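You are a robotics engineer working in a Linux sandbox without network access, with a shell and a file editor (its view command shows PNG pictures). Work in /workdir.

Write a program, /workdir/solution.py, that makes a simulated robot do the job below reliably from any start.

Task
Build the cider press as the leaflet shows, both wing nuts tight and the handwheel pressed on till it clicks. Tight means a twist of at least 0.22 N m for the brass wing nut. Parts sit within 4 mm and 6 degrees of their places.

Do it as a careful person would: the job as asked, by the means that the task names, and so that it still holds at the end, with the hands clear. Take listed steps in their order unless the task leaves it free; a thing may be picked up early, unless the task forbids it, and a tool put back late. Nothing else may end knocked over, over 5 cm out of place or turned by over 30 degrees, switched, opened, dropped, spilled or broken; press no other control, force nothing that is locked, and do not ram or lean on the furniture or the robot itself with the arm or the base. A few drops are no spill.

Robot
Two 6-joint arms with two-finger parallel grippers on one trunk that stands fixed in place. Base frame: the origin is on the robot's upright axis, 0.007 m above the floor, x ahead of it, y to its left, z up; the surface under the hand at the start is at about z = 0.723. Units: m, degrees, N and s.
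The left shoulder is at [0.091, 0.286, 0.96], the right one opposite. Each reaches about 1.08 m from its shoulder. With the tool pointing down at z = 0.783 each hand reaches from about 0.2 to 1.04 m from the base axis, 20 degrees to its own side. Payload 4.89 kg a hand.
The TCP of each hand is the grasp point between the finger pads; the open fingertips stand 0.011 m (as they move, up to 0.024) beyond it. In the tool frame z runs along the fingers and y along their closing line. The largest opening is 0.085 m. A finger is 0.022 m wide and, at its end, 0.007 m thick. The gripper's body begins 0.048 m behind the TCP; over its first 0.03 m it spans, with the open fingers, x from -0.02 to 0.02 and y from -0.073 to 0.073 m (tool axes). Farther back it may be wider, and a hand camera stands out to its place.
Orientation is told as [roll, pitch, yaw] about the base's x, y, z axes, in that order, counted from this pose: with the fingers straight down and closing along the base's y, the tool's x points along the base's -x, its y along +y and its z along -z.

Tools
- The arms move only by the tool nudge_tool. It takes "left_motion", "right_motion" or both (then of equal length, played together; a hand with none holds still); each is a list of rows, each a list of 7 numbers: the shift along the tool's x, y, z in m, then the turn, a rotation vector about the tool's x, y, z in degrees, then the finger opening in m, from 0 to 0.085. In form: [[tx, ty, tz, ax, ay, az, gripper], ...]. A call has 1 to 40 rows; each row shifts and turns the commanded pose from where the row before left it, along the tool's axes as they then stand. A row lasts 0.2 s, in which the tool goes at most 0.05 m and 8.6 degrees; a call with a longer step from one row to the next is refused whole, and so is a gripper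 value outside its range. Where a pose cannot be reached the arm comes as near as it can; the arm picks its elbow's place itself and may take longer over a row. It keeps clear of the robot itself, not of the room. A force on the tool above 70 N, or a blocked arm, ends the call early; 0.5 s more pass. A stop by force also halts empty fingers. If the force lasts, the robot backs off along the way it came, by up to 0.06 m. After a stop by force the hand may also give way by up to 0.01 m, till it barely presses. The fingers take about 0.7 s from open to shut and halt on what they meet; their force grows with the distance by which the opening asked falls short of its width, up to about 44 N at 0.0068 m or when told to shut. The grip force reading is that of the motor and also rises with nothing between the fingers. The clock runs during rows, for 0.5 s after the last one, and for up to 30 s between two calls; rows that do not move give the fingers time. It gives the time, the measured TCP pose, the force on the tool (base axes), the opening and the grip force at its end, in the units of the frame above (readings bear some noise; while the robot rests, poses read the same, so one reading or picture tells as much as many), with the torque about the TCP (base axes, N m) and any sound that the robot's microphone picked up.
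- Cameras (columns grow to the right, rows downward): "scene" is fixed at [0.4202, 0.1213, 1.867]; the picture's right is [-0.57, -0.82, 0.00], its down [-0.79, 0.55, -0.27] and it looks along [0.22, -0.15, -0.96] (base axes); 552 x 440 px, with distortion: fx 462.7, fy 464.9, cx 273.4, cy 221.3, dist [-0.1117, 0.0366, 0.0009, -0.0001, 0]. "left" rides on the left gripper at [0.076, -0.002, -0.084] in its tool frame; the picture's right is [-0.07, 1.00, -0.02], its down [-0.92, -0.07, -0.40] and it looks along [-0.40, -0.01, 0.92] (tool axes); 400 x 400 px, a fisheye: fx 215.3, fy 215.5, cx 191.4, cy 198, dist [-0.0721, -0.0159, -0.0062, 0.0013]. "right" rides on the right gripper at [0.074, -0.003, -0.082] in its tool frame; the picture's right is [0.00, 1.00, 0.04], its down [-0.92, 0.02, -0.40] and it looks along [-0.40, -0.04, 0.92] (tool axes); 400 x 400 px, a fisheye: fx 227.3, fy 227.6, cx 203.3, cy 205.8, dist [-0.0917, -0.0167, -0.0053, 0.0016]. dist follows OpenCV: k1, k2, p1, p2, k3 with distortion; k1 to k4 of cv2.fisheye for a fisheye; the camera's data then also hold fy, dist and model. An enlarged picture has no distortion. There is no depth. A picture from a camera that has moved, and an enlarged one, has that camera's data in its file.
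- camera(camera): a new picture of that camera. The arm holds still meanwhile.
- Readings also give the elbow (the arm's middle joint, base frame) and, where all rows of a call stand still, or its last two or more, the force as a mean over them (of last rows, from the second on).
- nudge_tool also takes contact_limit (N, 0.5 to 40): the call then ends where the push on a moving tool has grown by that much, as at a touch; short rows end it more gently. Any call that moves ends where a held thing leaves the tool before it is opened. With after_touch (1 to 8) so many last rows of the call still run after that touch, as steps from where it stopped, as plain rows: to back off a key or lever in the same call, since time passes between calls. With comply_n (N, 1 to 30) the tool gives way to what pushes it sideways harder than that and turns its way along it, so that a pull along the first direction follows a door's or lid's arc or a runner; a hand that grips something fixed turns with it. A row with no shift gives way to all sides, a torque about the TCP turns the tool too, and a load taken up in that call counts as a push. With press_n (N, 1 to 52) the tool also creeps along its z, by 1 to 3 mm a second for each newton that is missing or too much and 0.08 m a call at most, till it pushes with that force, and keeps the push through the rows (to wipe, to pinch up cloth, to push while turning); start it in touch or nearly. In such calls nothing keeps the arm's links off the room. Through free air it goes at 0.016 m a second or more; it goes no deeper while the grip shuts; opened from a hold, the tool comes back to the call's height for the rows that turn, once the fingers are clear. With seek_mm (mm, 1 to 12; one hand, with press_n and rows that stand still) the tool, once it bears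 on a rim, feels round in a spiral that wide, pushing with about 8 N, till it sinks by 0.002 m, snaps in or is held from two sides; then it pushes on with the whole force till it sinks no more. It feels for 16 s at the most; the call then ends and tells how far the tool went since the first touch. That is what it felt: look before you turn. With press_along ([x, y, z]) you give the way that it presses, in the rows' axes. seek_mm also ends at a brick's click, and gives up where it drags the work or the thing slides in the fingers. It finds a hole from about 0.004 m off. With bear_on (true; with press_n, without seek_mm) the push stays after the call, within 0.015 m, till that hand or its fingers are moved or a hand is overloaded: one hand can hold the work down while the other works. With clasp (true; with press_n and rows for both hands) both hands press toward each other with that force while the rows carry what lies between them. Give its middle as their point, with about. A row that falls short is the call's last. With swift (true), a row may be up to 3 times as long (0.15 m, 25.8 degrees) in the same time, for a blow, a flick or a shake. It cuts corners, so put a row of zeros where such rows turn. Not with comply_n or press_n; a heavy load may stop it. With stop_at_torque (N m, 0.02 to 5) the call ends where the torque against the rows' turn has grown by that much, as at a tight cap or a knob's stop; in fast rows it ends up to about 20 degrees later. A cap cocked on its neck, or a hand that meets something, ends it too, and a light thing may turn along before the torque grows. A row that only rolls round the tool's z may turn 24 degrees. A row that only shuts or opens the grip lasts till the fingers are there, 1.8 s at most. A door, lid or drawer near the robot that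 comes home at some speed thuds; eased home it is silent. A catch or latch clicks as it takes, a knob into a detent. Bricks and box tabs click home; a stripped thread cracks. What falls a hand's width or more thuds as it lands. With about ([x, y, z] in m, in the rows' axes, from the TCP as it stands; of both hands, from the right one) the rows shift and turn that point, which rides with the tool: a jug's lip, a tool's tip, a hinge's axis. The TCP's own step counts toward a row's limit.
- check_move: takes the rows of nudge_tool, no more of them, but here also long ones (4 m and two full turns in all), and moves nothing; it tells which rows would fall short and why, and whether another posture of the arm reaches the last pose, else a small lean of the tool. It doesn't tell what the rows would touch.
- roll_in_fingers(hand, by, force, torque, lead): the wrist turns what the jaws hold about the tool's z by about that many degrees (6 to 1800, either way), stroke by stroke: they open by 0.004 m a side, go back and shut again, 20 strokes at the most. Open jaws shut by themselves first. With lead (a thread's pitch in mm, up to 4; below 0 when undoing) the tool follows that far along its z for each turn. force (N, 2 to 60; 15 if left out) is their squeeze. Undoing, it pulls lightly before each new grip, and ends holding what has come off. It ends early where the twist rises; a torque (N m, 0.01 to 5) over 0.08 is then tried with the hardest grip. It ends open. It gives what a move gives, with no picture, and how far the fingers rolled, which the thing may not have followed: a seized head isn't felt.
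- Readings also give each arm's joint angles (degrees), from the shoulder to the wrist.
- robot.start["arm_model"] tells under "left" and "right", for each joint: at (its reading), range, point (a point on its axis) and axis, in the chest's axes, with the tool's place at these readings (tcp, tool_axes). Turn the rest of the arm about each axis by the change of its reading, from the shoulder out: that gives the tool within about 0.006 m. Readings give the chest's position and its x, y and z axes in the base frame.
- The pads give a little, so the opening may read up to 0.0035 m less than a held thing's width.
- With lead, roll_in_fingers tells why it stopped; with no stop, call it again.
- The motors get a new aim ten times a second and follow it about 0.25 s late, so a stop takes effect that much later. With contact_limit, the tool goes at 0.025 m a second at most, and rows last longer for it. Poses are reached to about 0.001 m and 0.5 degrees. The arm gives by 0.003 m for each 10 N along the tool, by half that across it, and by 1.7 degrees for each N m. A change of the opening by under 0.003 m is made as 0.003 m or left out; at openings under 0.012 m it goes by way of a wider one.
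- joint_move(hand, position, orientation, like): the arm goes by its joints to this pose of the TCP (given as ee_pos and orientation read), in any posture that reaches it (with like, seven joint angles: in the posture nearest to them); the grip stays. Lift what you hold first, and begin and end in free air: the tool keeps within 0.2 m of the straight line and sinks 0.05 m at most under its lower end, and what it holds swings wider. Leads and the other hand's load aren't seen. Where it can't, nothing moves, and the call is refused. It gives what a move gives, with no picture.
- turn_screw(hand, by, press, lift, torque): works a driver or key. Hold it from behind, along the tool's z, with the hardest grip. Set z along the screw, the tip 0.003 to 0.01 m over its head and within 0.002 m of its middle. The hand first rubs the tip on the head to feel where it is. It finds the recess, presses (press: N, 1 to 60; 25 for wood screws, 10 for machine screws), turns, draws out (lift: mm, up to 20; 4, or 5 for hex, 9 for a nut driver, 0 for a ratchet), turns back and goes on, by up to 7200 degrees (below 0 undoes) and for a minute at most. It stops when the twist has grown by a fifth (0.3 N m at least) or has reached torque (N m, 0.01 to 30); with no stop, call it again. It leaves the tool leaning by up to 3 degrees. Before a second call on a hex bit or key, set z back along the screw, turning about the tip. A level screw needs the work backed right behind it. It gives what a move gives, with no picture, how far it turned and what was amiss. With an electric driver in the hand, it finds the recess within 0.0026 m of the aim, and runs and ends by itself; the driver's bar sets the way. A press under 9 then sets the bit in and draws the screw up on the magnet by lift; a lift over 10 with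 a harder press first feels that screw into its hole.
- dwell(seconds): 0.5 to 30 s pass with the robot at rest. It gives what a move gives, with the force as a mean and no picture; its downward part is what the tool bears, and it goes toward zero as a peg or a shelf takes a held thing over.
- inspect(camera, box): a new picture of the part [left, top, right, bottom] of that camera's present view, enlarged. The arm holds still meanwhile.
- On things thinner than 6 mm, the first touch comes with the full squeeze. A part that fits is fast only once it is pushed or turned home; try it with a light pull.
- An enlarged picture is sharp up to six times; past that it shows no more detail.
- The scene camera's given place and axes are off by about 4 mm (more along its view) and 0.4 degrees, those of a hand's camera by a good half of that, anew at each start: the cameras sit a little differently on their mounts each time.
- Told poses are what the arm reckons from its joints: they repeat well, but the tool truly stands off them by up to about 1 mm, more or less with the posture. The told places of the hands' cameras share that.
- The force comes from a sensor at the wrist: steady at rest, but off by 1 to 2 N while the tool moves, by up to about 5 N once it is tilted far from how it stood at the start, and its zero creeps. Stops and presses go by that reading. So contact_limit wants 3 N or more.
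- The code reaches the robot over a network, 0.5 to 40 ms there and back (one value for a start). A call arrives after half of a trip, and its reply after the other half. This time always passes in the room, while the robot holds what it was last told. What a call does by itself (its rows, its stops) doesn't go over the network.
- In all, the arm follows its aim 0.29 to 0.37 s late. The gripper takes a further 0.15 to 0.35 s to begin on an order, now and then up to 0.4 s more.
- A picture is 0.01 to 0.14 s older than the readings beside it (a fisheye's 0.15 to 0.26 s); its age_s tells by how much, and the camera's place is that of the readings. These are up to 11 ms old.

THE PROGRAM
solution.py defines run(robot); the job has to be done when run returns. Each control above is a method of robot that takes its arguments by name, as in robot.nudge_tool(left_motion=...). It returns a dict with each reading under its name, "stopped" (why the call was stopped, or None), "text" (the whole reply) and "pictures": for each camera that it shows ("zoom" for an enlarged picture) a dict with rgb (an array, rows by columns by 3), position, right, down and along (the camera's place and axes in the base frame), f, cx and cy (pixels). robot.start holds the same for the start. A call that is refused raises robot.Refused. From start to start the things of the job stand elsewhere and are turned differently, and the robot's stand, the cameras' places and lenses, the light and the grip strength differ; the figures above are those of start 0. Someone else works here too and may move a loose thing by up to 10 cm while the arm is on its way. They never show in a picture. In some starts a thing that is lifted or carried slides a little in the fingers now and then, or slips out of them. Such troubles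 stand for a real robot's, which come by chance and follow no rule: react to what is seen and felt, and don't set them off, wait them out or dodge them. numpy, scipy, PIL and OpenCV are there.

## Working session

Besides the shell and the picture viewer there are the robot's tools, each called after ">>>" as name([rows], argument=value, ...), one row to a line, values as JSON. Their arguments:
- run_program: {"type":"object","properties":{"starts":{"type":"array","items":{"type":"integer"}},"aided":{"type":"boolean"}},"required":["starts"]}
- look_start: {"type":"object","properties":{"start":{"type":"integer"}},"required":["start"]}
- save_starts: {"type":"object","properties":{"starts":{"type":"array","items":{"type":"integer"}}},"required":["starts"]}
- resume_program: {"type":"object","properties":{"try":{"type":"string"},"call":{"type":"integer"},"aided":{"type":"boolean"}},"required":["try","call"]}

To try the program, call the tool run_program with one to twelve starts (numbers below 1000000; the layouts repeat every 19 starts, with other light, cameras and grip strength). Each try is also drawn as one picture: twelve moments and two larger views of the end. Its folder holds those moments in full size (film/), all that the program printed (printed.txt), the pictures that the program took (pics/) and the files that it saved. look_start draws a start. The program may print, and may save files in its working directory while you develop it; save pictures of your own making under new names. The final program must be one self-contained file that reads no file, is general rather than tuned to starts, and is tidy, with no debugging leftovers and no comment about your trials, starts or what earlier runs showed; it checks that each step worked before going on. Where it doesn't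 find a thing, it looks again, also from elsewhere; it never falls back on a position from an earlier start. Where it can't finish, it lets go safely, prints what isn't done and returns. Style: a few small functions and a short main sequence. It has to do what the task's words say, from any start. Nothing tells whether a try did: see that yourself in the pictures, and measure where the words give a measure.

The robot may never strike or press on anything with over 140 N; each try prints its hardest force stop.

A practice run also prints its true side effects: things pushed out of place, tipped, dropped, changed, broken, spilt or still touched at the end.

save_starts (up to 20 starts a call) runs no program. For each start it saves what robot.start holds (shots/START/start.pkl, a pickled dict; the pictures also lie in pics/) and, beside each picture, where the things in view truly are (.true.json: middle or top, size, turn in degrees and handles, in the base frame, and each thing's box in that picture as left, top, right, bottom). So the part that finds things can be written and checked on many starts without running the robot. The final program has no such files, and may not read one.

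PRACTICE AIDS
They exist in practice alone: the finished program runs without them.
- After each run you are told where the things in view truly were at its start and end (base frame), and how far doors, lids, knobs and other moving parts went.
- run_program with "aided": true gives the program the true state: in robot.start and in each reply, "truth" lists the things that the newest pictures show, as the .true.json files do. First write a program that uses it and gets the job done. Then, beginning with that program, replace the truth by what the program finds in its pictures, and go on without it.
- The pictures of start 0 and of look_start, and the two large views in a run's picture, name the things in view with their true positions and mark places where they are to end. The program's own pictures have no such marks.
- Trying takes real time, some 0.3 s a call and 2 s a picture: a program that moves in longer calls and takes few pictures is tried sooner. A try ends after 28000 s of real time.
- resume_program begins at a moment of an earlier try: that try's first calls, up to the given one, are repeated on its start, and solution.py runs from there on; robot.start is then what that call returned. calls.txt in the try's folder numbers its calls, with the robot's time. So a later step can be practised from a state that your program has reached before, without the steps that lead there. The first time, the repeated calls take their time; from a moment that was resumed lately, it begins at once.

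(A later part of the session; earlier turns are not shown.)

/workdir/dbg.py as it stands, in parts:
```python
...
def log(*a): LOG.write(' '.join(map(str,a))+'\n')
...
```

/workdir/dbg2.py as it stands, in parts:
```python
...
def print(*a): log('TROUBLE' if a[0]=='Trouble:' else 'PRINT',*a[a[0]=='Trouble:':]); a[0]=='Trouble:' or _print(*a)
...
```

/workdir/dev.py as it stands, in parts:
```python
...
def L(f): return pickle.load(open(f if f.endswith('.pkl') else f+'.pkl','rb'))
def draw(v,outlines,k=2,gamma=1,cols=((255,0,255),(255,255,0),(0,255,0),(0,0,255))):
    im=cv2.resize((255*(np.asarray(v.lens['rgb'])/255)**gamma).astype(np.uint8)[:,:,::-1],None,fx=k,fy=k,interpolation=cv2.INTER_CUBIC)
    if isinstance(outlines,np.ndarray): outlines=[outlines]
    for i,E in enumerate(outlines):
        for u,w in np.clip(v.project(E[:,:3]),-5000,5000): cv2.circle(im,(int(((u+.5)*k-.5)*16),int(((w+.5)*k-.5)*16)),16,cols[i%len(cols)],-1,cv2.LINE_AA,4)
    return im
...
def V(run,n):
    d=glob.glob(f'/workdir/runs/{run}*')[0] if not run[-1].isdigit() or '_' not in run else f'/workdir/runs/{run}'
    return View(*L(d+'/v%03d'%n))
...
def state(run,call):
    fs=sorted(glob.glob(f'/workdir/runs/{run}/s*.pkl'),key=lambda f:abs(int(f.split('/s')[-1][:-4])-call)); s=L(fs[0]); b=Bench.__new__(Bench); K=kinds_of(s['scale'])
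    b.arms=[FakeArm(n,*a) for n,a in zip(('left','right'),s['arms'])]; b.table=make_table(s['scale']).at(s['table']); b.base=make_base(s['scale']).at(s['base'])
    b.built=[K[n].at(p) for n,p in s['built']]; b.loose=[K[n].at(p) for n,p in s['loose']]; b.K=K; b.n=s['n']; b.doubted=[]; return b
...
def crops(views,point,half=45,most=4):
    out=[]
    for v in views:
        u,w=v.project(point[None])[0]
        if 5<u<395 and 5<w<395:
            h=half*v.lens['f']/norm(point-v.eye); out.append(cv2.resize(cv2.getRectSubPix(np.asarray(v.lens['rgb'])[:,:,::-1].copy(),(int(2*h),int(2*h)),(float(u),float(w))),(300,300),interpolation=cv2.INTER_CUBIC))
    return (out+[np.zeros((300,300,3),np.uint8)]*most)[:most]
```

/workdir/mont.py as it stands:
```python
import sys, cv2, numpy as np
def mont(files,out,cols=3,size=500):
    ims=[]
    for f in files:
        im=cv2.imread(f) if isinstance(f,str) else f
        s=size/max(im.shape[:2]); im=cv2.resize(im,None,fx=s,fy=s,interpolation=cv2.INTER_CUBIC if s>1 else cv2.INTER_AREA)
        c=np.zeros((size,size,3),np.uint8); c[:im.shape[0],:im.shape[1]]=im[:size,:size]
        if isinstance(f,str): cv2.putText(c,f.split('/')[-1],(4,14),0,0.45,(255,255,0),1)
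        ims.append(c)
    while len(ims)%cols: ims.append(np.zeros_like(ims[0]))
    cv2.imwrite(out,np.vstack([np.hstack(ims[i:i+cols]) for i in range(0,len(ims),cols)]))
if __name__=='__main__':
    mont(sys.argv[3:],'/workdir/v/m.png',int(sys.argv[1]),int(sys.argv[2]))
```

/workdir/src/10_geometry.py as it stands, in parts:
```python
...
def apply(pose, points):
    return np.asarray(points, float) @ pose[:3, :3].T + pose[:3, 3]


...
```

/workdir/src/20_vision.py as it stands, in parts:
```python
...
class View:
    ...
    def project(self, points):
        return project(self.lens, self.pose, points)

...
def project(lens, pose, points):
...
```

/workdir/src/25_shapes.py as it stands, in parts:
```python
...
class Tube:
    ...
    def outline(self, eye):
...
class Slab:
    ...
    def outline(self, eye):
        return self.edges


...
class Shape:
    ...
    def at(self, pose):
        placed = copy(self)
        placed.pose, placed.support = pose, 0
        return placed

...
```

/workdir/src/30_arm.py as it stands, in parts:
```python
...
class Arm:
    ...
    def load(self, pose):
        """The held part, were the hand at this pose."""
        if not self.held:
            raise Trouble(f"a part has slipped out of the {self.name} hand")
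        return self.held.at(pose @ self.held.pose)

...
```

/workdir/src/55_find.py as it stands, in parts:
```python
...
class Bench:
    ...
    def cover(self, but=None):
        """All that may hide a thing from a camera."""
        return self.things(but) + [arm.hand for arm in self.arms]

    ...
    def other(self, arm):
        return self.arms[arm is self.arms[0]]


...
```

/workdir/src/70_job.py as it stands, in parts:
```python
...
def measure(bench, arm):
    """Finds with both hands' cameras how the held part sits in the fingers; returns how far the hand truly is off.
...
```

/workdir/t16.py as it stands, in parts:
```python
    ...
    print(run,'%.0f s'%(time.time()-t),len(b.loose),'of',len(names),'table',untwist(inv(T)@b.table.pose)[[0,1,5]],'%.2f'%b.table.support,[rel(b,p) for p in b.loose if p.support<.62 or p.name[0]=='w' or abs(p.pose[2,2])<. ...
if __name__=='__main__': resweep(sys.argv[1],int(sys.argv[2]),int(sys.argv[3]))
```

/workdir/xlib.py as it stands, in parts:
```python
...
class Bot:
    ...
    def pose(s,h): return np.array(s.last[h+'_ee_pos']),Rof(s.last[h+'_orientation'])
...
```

>>> run_program(starts=[101,102,103])

```text
start 101: the program ran to its end; ended at 2116 s after 963 calls; force stops 0; side effects: press stave1 on the floor; picture: runs/021_start101/film.png
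truly, at the start (base frame, m): drain plate middle [0.884, 0.163, 0.745], turned -151.0 degrees; black foot hoop middle [0.898, 0.369, 0.749], turned 127.0 degrees; steel top hoop middle [0.831, -0.463, 0.741], turned 74.0 degrees; screw beam middle [0.929, -0.031, 0.777], turned 84.0 degrees; oak stave middle [0.708, 0.132, 0.783], turned 85.0 degrees; oak stave middle [0.686, 0.215, 0.783], turned -86.0 degrees; oak stave middle [0.72, 0.275, 0.783], turned -97.0 degrees; oak stave middle [0.769, 0.155, 0.783], turned 86.0 degrees; oak stave middle [0.755, 0.201, 0.783], turned -93.0 degrees; oak stave middle [0.76, 0.292, 0.783], turned 97.0 degrees; oak stave middle [0.681, -0.237, 0.783], turned -91.0 degrees; oak stave middle [0.656, -0.276, 0.783], turned 85.0 degrees; oak stave middle [0.693, -0.343, 0.783], turned 84.0 degrees; oak stave middle [0.739, -0.241, 0.783], turned 86.0 degrees; oak stave middle [0.735, -0.299, 0.783], turned 86.0 degrees; oak stave middle [0.73, -0.357, 0.783], turned -96.0 degrees
truly, at the end (base frame, m): drain plate middle [0.763, -0.044, 0.764], turned -156.0 degrees; black foot hoop middle [0.764, -0.045, 0.767], turned 76.0 degrees; steel top hoop middle [0.831, -0.463, 0.741], turned 74.0 degrees; screw beam middle [0.929, -0.031, 0.777], turned 84.0 degrees; oak stave middle [0.819, -0.033, 0.802], turned 101.0 degrees; oak stave middle [-0.155, 0.36, -0.004], turned 33.0 degrees; oak stave middle [0.782, 0.009, 0.802], turned 161.0 degrees; oak stave middle [0.806, -0.007, 0.802], turned -49.0 degrees; oak stave middle [0.727, -0.001, 0.802], turned 41.0 degrees; oak stave middle [0.753, 0.011, 0.802], turned -169.0 degrees; oak stave middle [0.8, -0.086, 0.802], turned 41.0 degrees; oak stave middle [0.745, -0.097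, 0.802], turned -20.0 degrees; oak stave middle [0.721, -0.08, 0.802], turned 131.0 degrees; oak stave middle [0.817, -0.063, 0.802], turned -109.0 degrees; oak stave middle [0.774, -0.099, 0.802], turned 11.0 degrees; oak stave middle [0.709, -0.054, 0.802], turned -79.0 degrees
Not done: oak stave, steel top hoop, screw beam, wing nut, wing nut, handwheel

start 102: the program ran to its end; ended at 1641 s after 682 calls; force stops 0; side effects: none; picture: runs/021_start102/film.png
truly, at the start (base frame, m): drain plate middle [0.975, 0.255, 0.764], turned -168.0 degrees; black foot hoop middle [1.002, 0.408, 0.767], turned -110.0 degrees; steel top hoop middle [0.941, -0.298, 0.759], turned -64.0 degrees; screw beam middle [1.014, 0.03, 0.794], turned -77.0 degrees; oak stave middle [0.811, 0.268, 0.8], turned 86.0 degrees; oak stave middle [0.815, 0.316, 0.8], turned 81.0 degrees; oak stave middle [0.804, 0.364, 0.8], turned 85.0 degrees; oak stave middle [0.858, 0.226, 0.8], turned 70.0 degrees; oak stave middle [0.871, 0.311, 0.8], turned -94.0 degrees; oak stave middle [0.87, 0.395, 0.8], turned 82.0 degrees; oak stave middle [0.756, -0.102, 0.8], turned 83.0 degrees; oak stave middle [0.766, -0.178, 0.8], turned 84.0 degrees; oak stave middle [0.741, -0.232, 0.8], turned 73.0 degrees; oak stave middle [0.825, -0.149, 0.8], turned 85.0 degrees; oak stave middle [0.822, -0.183, 0.8], turned 84.0 degrees; oak stave middle [0.79, -0.237, 0.8], turned 97.0 degrees
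truly, at the end (base frame, m): drain plate middle [0.824, 0.067, 0.781], turned -128.0 degrees; black foot hoop middle [0.824, 0.068, 0.785], turned -98.0 degrees; steel top hoop middle [0.823, 0.067, 0.862], turned -71.0 degrees; screw beam middle [0.823, 0.066, 0.919], turned -96.0 degrees; oak stave middle [0.866, 0.101, 0.818], turned 129.0 degrees; oak stave middle [0.844, 0.118, 0.818], turned -21.0 degrees; oak stave middle [0.816, 0.12, 0.818], turned 8.0 degrees; oak stave middle [0.782, 0.032, 0.818], turned 129.0 degrees; oak stave middle [0.874, 0.047, 0.818], turned 69.0 degrees; oak stave middle [0.79, 0.109, 0.818], turned 39.0 degrees; oak stave middle [0.878, 0.075, 0.818], turned -81.0 degrees; oak stave middle [0.773, 0.086, 0.818], turned 69.0 degrees; oak stave middle [0.805, 0.016, 0.818], turned -21.0 degrees; oak stave middle [0.858, 0.025, 0.818], turned 39.0 degrees; oak stave middle [0.832, 0.013, 0.818], turned 9.0 degrees; oak stave middle [0.771, 0.058, 0.818], turned 99.0 degrees
The press is built.

start 103: the program ran to its end; ended at 1937 s after 837 calls; force stops 0; side effects: none; picture: runs/021_start103/film.png
truly, at the start (base frame, m): drain plate middle [0.911, 0.287, 0.761], turned -95.0 degrees; black foot hoop middle [1.01, 0.451, 0.761], turned -95.0 degrees; steel top hoop middle [0.886, -0.13, 0.756], turned -66.0 degrees; screw beam middle [0.964, 0.062, 0.792], turned 86.0 degrees; oak stave middle [0.739, 0.282, 0.798], turned 91.0 degrees; oak stave middle [0.738, 0.34, 0.798], turned 91.0 degrees; oak stave middle [0.738, 0.397, 0.798], turned -89.0 degrees; oak stave middle [0.796, 0.283, 0.798], turned 91.0 degrees; oak stave middle [0.775, 0.338, 0.798], turned -110.0 degrees; oak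 stave middle [0.794, 0.425, 0.798], turned 79.0 degrees; oak stave middle [0.744, -0.085, 0.798], turned 88.0 degrees; oak stave middle [0.745, -0.167, 0.798], turned 91.0 degrees; oak stave middle [0.746, -0.224, 0.798], turned 91.0 degrees; oak stave middle [0.801, -0.109, 0.798], turned 91.0 degrees; oak stave middle [0.785, -0.166, 0.798], turned 84.0 degrees; oak stave middle [0.785, -0.208, 0.798], turned 85.0 degrees
truly, at the end (base frame, m): drain plate middle [0.808, 0.087, 0.779], turned -113.0 degrees; black foot hoop middle [0.808, 0.086, 0.782], turned -117.0 degrees; steel top hoop middle [0.807, 0.087, 0.861], turned -96.0 degrees; screw beam middle [0.808, 0.087, 0.919], turned 90.0 degrees; oak stave middle [0.822, 0.141, 0.816], turned 165.0 degrees; oak stave middle [0.793, 0.14, 0.816], turned 15.0 degrees; oak stave middle [0.77, 0.048, 0.816], turned -45.0 degrees; oak stave middle [0.847, 0.127, 0.816], turned -45.0 degrees; oak stave middle [0.862, 0.074, 0.816], turned 76.0 degrees; oak stave middle [0.848, 0.049, 0.816], turned -134.0 degrees; oak stave middle [0.862, 0.102, 0.816], turned -74.0 degrees; oak stave middle [0.755, 0.101, 0.816], turned 76.0 degrees; oak stave middle [0.755, 0.072, 0.816], turned -74.0 degrees; oak stave middle [0.769, 0.126, 0.816], turned 46.0 degrees; oak stave middle [0.823, 0.034, 0.816], turned 16.0 degrees; oak stave middle [0.795, 0.034, 0.816], turned -14.0 degrees
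The press is built.
```

```bash
cd /workdir && mkdir -p bak && cp -r src bak/src021 && cat > lg.sh <<'EOF'
#!/bin/bash
# digest of a run's logs
for d in /workdir/runs/$1*; do echo "== $(basename $d) pecks $(grep -c '  meas' $d/log.txt) steps $(grep -c ^STEP $d/log.txt) minsup exam $(grep '  exam' $d/log.txt | awk '{print $4}' | sort | head -1) take $(grep 'fit take' $d/log.txt | awk '{print $5}' | sort | head -1) seated $(grep '  seated' $d/log.txt | awk '{print $5}' | sort | head -3 | tr '\n' ' ')"; grep -B${2:-1} "^TROUBLE" $d/log.txt | grep -v "^--" | cut -c1-150 | awk '!s[$0]++' | head -${3:-12}; grep "^END" $d/log.txt; done
EOF
chmod +x lg.sh; ./lg.sh 021 2 24; python3 - <<'EOF'
from dev import *
ims=[]
for r in ('021_start102','021_start103'):
    n=[int(l.split()[1]) for l in open(f'runs/{r}/log.txt') if l.startswith('  seated')][-1]
    ims+=[np.asarray(V(r,n).lens['rgb'])[::-1,::-1,::-1].copy()]
    ims+=[cv2.imread(sorted(glob.glob(f'runs/{r}/film/*'))[-1])]
mont(ims,'v/m.png',4,400)
EOF
```

```text
== 021_start101 pecks 24 steps 26 minsup exam 0.59 take 0.74 seated 0.60/0.25 0.82/0.25 sup 
  mv take l #249 [754.  202.  824.1] dz -0.2 F [-1.  -0.2  0.1] Tz 0.02 w 9.6  
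  mv travel l #250 [ 755.   194.4 1039.2] dz 161.3 F [-0.8 -0.3 -0.4] Tz 0.01 w 0.0  the held thing left the tool; the commanded pose  thud
TROUBLE the left hand was stopped in row 12 (left hand): the held thing left the tool; the commanded pose is now the measured one
  mv seat r #384 [719.4 -78.9 862.4] dz 26.0 F [0.2 0.1 0.7] Tz 0.04 w 9.6 touch 
  mv set_down r #388 [ 808.9 -287.   825.5] dz 3.1 F [0.2 0.5 0.6] Tz 0.03 w 9.6 touch 
TROUBLE the oak stave doesn't go in
  mv take r #442 [ 814.4 -286.3  825.2] dz -0.0 F [ 0.2 -0.4 -0.3] Tz 0.02 w 9.6  
  mv travel r #443 [ 815.5 -286.7  919.9] dz 42.0 F [ 0.7 -0.1 -0.9] Tz 0.0 w 0.0  the held thing left the tool; the commanded pose  
TROUBLE the right hand was stopped in row 6 (right hand): the held thing left the tool; the commanded pose is now the measured one
  seated 206 oak s sup 0.65/0.25 [-0.1 -0.1 -0.3 -0.1 -0.1  1.2]
STEP 12 oak stave call 555 real 1322
TROUBLE the oak stave isn't where it was
SWEEP 210 7 of 7 oa45[-68, -244, 26, 90] wi62[-43, 439, -1, 94] oa65[-106, 238, 8, 70] wi73[179, -204, 7, 92] sc60[165, 25, 45, 1]
STEP 12 oak stave call 602 real 1473
SWEEP 232 7 of 7 oa54[-104, 240, 17, 89] wi59[-43, 439, -2, 93] oa63[-106, 238, 8, 71] wi75[179, -204, 7, 92]
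STEP 12 oak stave call 648 real 1582
  seated 282 oak s sup 0.66/0.25 [ 0.3 -0.3 -0.5  0.1  0.3  0.2]
STEP 13 oak stave call 727 real 1881
SWEEP 286 6 of 6 oa42[128, -424, 46, 13] wi60[-42, 439, -2, 92] sc60[165, 25, 44, 0] wi75[179, -204, 7, 91]
STEP 13 oak stave call 773 real 2004
SWEEP 308 6 of 6 oa49[-67, -233, 10, 90] wi59[-43, 439, -2, 93] wi74[179, -204, 7, 93] sc59[165, 25, 44, 0]
STEP 13 oak stave call 819 real 2137
SWEEP 330 6 of 6 oa40[-68, -285, 12, 89] wi59[-42, 439, -2, 94] wi77[179, -204, 7, 93]
STEP 13 oak stave call 865 real 2272
END real 2565
== 021_start102 pecks 22 steps 21 minsup exam 0.61 take 0.65 seated 0.48/0.25 0.55/0.25 0.61/0.25 
END real 2137
== 021_start103 pecks 22 steps 25 minsup exam 0.57 take 0.58 seated 0.58/0.25 0.59/0.25 0.62/0.25 
  fit take 42 sup 0.84 [0.1 0.1 0. ]
  mv take l #96 [912.2 287.1 782.3] dz 0.0 F [-0.4  0.4 -0.5] Tz 0.01 w 0.0  
TROUBLE the fingers didn't get the drain plate
  mv take l #235 [775.4 337.5 839.2] dz -0.6 F [-0.9  0.  -0.2] Tz 0.01 w 9.6  
  mv travel l #236 [774.7 337.5 994.6] dz 102.4 F [-0.3 -0.3 -0.2] Tz -0.02 w 0.0  the held thing left the tool; the commanded pose  
TROUBLE the left hand was stopped in row 8 (left hand): the held thing left the tool; the commanded pose is now the measured one
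  mv take l #331 [737.9 396.6 838.7] dz 0.0 F [-0.4 -0.3  0.4] Tz 0.02 w 9.6  
  mv travel l #332 [ 771.3  270.1 1051.9] dz 159.7 F [-0.7 -0.3  0.1] Tz -0.02 w 0.0  the held thing left the tool; the commanded pose  thud
TROUBLE the left hand was stopped in row 22 (left hand): the held thing left the tool; the commanded pose is now the measured one
END real 2329
```

View /workdir/v/m.png

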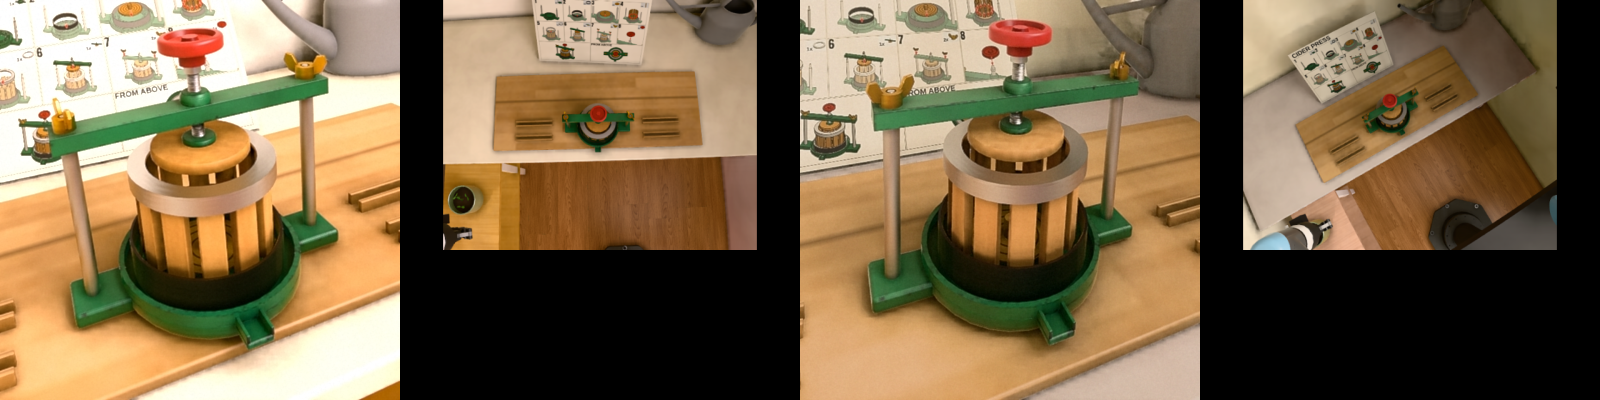

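```bash
cd /workdir && grep -n "SWEEP\| plan\|heard\|thud" runs/021_start101/log.txt | head -22 | cut -c1-200; sed -n '/#3[2-3][0-9] /p' runs/021_start101/log.txt | head -8 | cut -c1-130; grep -A3 "meas 13[0-9]\|meas 14[0-1]" runs/021_start101/log.txt | grep meas | head -4
```

```text
3:SWEEP 13 19 of 19 wi53[-42, 438, -1, 91] oa50[-66, 315, 48, 0] wi72[180, -201, 7, 94] oa59[-27, 335, 49, 0] sc59[165, 25, 44, 1] oa60[-9, 199, 48, 0]
6: plan left c11 w3/15 tilt 1/0 spin -0/21 from [ 105.  421.   -2.   -1.    1. -175.] FINAL
15: plan left c7 w15/27 tilt 0/0 spin 6/-5 from [106. 216.   0.   0.   0. -10.] FINAL
24: plan right c7 w10/22 tilt 0/0 spin -84/125 from [  -9. -198.   -0.   -0.    1.   92.] FINAL
33: plan right c8 w10/22 tilt 0/0 spin -87/154 from [ -67. -198.   -0.    0.    0.   96.] FINAL
42: plan right c6 w10/22 tilt 0/0 spin -54/-83 from [-67. 171.  -1.   0.   0.  90.] FINAL
51: plan right c8 w10/22 tilt 0/0 spin -88/4 from [  -9. -257.   -0.   -0.    0.   91.] FINAL
60: plan left c8 w10/22 tilt 0/0 spin 82/-152 from [ -8. 198.  -1.  -0.  -0. -88.] FINAL
69: plan right c8 w10/22 tilt 0/0 spin -86/34 from [ -88. -239.   -1.   -0.   -0.   91.] FINAL
78: plan left c8 w10/22 tilt 4/5 spin -95/-1 from [-24. 245.  -1.   0.  -2.  94.] FINAL
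81:  mv travel l #250 [ 755.   194.4 1039.2] dz 161.3 F [-0.8 -0.3 -0.4] Tz 0.01 w 0.0  the held thing left the tool; the commanded pose  thud
83:  mv let_go l #251 [ 755.2  194.4 1038.8] dz -0.4 F [-0.9 -0.1 -0.4] Tz 0.01 w 12.0  thud, thud, thud
86:SWEEP 92 11 of 11 oa49[-103, 241, 18, 89] wi57[-42, 439, -3, 91] oa64[-105, 238, 7, 71] wi71[179, -203, 7, 94] oa60[-9, -314, 50, 0] oa61[-27, 335, 49, 1] sc61[165, 25, 44, 0]
89: plan left c9 w10/22 tilt 0/0 spin -84/-1 from [-66. 314.  -2.  -0.   0.  88.] FINAL
98: plan right c7 w10/22 tilt 0/0 spin 89/66 from [ -47. -304.   -0.    0.    0.   90.] FINAL
125:SWEEP 142 10 of 10 oa54[-103, 240, 16, 93] wi58[-42, 439, -2, 92] oa64[-105, 238, 8, 71] oa53[69, -238, 50, 0] oa59[-27, 335, 49, 0] sc61[165, 25, 44, 1] wi76[179, -204, 7, 94]
128: plan right c6 w10/22 tilt 0/0 spin -12/66 from [  70. -238.   -0.    0.   -0. -163.] FINAL
135:SWEEP 165 10 of 10 oa58[-75, -232, 18, 92] wi60[-42, 439, -1, 92] oa63[-105, 238, 7, 71] wi69[179, -204, 6, 93] oa56[69, -238, 50, 0] oa57[-9, -314, 50, 1]
138: plan right c6 w10/22 tilt 0/0 spin -11/66 from [  70. -238.   -1.   -0.    0.   15.] FINAL
149: plan left c9 w10/22 tilt 0/0 spin 82/-32 from [-26. 334.  -2.  -0.  -0. 103.] FINAL
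158: plan right c8 w10/22 tilt 0/0 spin 89/98 from [  -8. -315.    0.   -0.    0.   89.] FINAL
169:SWEEP 210 7 of 7 oa45[-68, -244, 26, 90] wi62[-43, 439, -1, 94] oa65[-106, 238, 8, 70] wi73[179, -204, 7, 92] sc60[165, 25, 45, 1]
  mv take r #323 [ 692.7 -343.5  825.1] dz 0.1 F [0.2 0.4 0.4] Tz 0.03 w 9.6  
  mv seat r #330 [720.7 -79.8 862.4] dz 26.4 F [-0.2  0.7  0.9] Tz 0.03 w 9.6 touch 
  mv seat r #336 [720.2 -79.5 862.1] dz 25.6 F [0.4 0.3 1.3] Tz 0.03 w 9.6 touch 
  meas 130 err [0.3 0.3 0.3] held [-0.4 -0.1  0.2  0.   0.4 -0.1] 0.66
  meas 132 err [ 0.2  0.3 -0.1] held [ 0.6 -0.1 -0.7 -0.1  0.8  0.2] 0.84
  meas 134 err [ 0.3  0.3 -0.1] held [-0.5  0.   0.3  0.3 -0.4 -0.3] 0.74
  meas 136 err [0.2 0.3 0.2] held [-0.2  0.1  0.4 -0.4 -0.2  0. ] 0.75
```

```bash
cd /workdir && sed -n 98,124p runs/021_start101/log.txt | grep "mv seat" | awk '{print $5,$6,$7,$9}' | tr '\n' ';'; cat > t17.py <<'EOF'
from dev import *
r='021_start101'; b=state(r,251); ims=crops([V(r,n) for n in range(92,112)],apply(b.table.pose,[-80,240,20]),110,2)
b=state(r,330); 
for n in (130,131):
    v=V(r,n); ims.append(draw(v,[b.base.outline(v,b.built)]))
mont(ims,'v/m.png',2,600)
EOF
python3 t17.py
```

```text
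[720.7 -79.8 862.4] 26.4;[720.2 -79.5 862.1] 25.6;[721. -80.4 862.3] 26.8;[721.8 -79.5 862.5] 26.2;[719.2 -79.4 862.3] 26.1;[721.4 -81.3 862.7] 26.8;[720. -78.9 862.3] 26.2;[720.1 -81. 862.1] 25.8;[722.6 -78.8 863.4] 27.0;[719.4 -78.9 862.4] 26.0;
```

View /workdir/v/m.png

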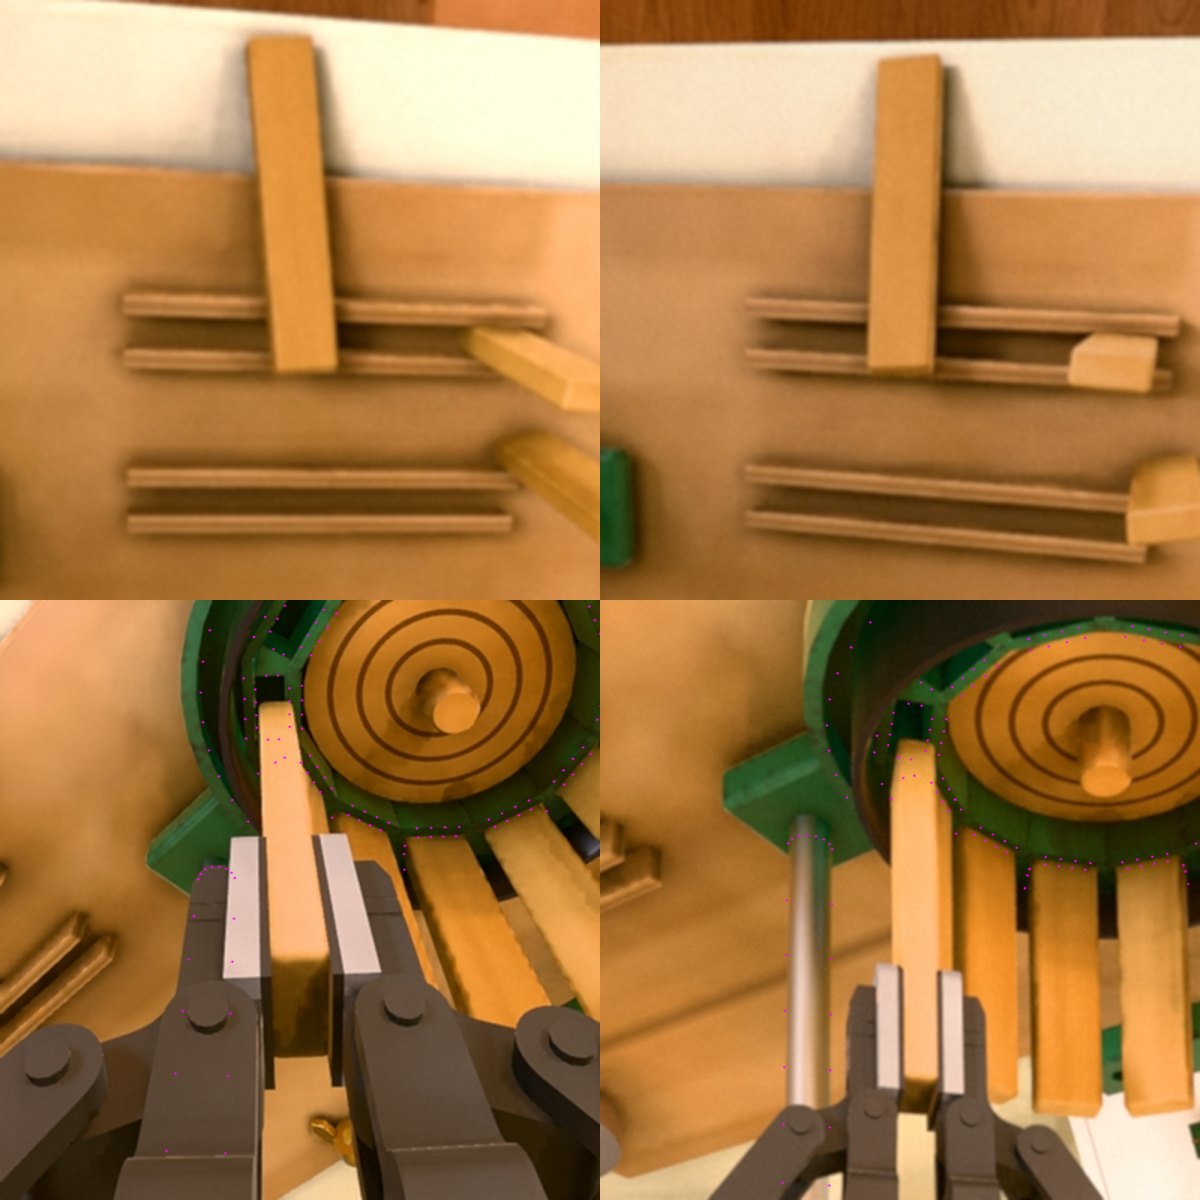

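```bash
cd /workdir && sed -n 138,147p runs/021_start101/log.txt | cut -c1-120; cat > t15.py <<'EOF'
# t15.py RUN n... : replay measure
from dev import *
import dev,time
def replay(run,n,verbose=True):
    name,kn,held,width,call=L(f'runs/{run}/m{n:03d}'); c=max(int(f[-7:-4].strip('s')) for f in glob.glob(f'runs/{run}/s[0-9]*.pkl') if int(f.split('/s')[-1][:-4])<=call); b=state(run,c); arm=b.arms[name=='right']
    views=[V(run,n),V(run,n+1)]
    for a,v in zip((arm,b.other(arm)),views): a.at=v.pose@inv(a.fix)@inv(a.mount); a.look=lambda *x,v=v:v
    arm.width=width; arm.held=b.K[kn].at(held); X_=[]
    def mx(*a,**k):
        if isinstance(a[0],map):
            l=list(a[0]); r=max(l,**k); X_.append(r); [print('    %.2f'%s,x.round(1)) for s,x in l if verbose]; return r
        return max(*a,**k)
    dev.max=mx; e=measure(b,arm); del dev.max; return b,arm,views,e,X_[0]
if __name__=='__main__':
    ims=[]
    for n in map(int,sys.argv[2:]):
        b,arm,views,e,(s,x)=replay(sys.argv[1],n); p=arm.load(e@arm.at); print(n,arm.at[:3,3],'obs',apply(inv(arm.at),views[1].eye).round(),'foot in tool',arm.held.pose[:3,3])
        for v,d in zip(views,(x[:3],x[3:6])):
            v.pose[:3,3]+=d; im=draw(v,[p.outline(v,b.cover()),b.base.outline(v,b.cover(b.base)+[p])],k=5); u,w=(5*v.project(p.pose[None,:3,3])[0]).astype(int); ims.append(cv2.getRectSubPix(im,(500,600),(float(u),float(w))))
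    mont(ims,'v/m.png',4,400)
EOF
python3 t15.py 021_start101 130 $(sed -n 138,147p runs/021_start101/log.txt | grep meas | tail -1 | awk '{print $2}')
```

```text
 plan right c6 w10/22 tilt 0/0 spin -11/66 from [  70. -238.   -1.   -0.    0.   15.] FINAL
  fit take 187 sup 0.96 [ 0.1 -0.2 -0.3]
  mv take r #495 [ 814.6 -285.7  824.4] dz -0.0 F [-0.2  0.  -0.6] Tz 0.03 w 9.6  
  meas 188 err [ 0.1  0.5 -0.1] held [-0.5 -0.1  0.5  0.3  0.7 -0.1] 0.77
  mv seat r #502 [721.7 -79.5 862. ] dz 25.8 F [ 0.4  0.4 -0.1] Tz 0.04 w 9.6 touch 
  meas 190 err [ 0.1  0.6 -0.1] held [ 0.6  0.2 -1.6 -0.1 -0.2  0.1] 0.77
  mv seat r #508 [721.3 -80.3 842.8] dz 8.2 F [ 0.5 -0.2  0.6] Tz 0.03 w 9.6 touch 
  base sup 0.40 [ 0. -0. -0.]
  seated 192 oak s sup 0.60/0.25 [ 0.1  0.1 -0.4  0.1 -0.1 -1. ]
STEP 10 oak stave call 513 real 1225
    0.65 [ 0.2  0.3  0.   0.4 -0.3  0.6  0.9 -0.  -1.4 -0.1  1.6  0.1]
    0.66 [ 0.2  0.2  0.   0.4 -0.3  0.6  0.9 -0.  -1.4 -0.1  1.6  0. ]
    0.37 [ 0.3  0.2 -0.1  0.3 -0.3  0.6  1.1  0.   3.  -0.1  0.5  0. ]
    0.37 [ 0.3  0.2 -0.1  0.3 -0.3  0.6  1.1  0.   3.  -0.1  0.5  0. ]
130 [721.4  -79.21 870.26] obs [ 342.  -44. -197.] foot in tool [ 8.75 -0.12 91.39]
    0.72 [ 0.2  0.6 -0.1  0.2 -0.6  0.7  0.5  0.1 -1.7 -0.2 -0.3  0.1]
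    0.73 [ 0.2  0.6 -0.1  0.2 -0.6  0.6  0.4  0.1 -1.7 -0.2 -0.3  0.1]
    0.40 [ 0.1  0.4 -0.2  0.3 -0.5  0.7  2.   0.2  3.1 -0.1  1.8 -0. ]
    0.48 [ 0.2  0.5 -0.2  0.3 -0.5  0.7  1.4  0.1  0.7 -0.2  0.6  0.1]
190 [721.4  -79.52 869.98] obs [ 350.  -44. -181.] foot in tool [ 0.66 -0.09 91.24]
```

View /workdir/v/m.png

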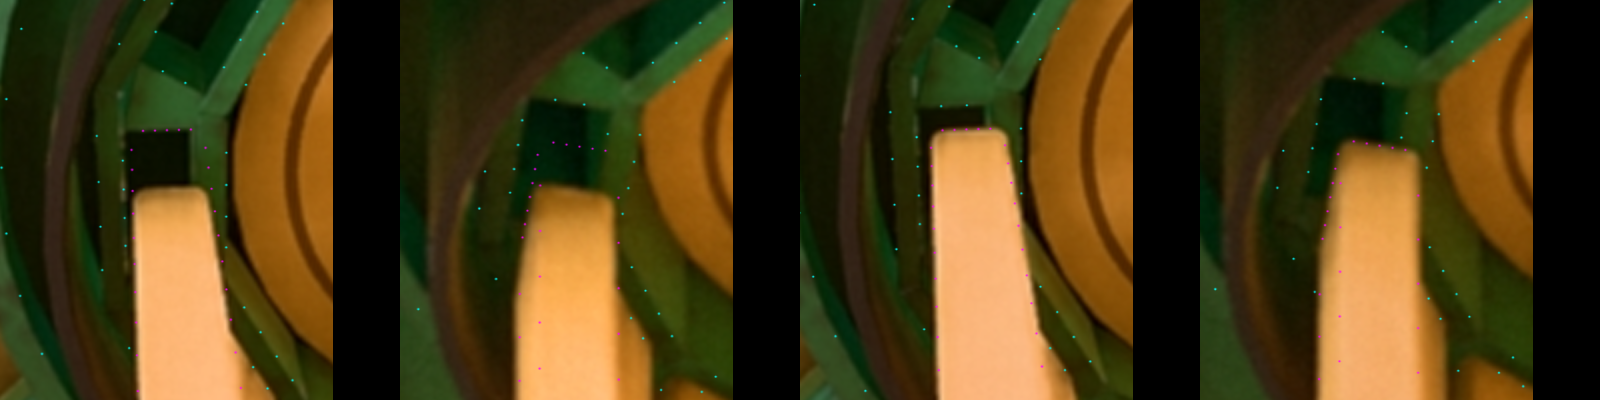

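```bash
cd /workdir && wc -l src/* && ls
```

```text
   90 src/10_geometry.py
  183 src/20_vision.py
  117 src/25_shapes.py
  157 src/30_arm.py
  105 src/40_press.py
   95 src/50_parts.py
  194 src/55_find.py
  150 src/60_plan.py
  200 src/70_job.py
   66 src/90_main.py
 1357 total
__pycache__
bak
bd.sh
build.sh
cal0.pkl
cal7.pkl
cal7.py
dbg.py
dbg2.py
dev.py
e1.py
e2.py
e3.py
e4.py
e5.py
e6.py
e7.py
e8.py
ec.py
last.py
lg.sh
meas.py
mk.sh
mont.py
ov.py
pics
runs
shots
solution.py
src
start0
sub.py
t1.py
t10.py
t11.py
t12.py
t13.py
t14.py
t15.py
t16.py
t17.py
t18.py
t19.py
t2.py
t3.py
t4.py
t5.py
t6.py
t7.py
t8.py
t9.py
tail_only.py
truth.pkl
v
xfit.py
xlib.py
```

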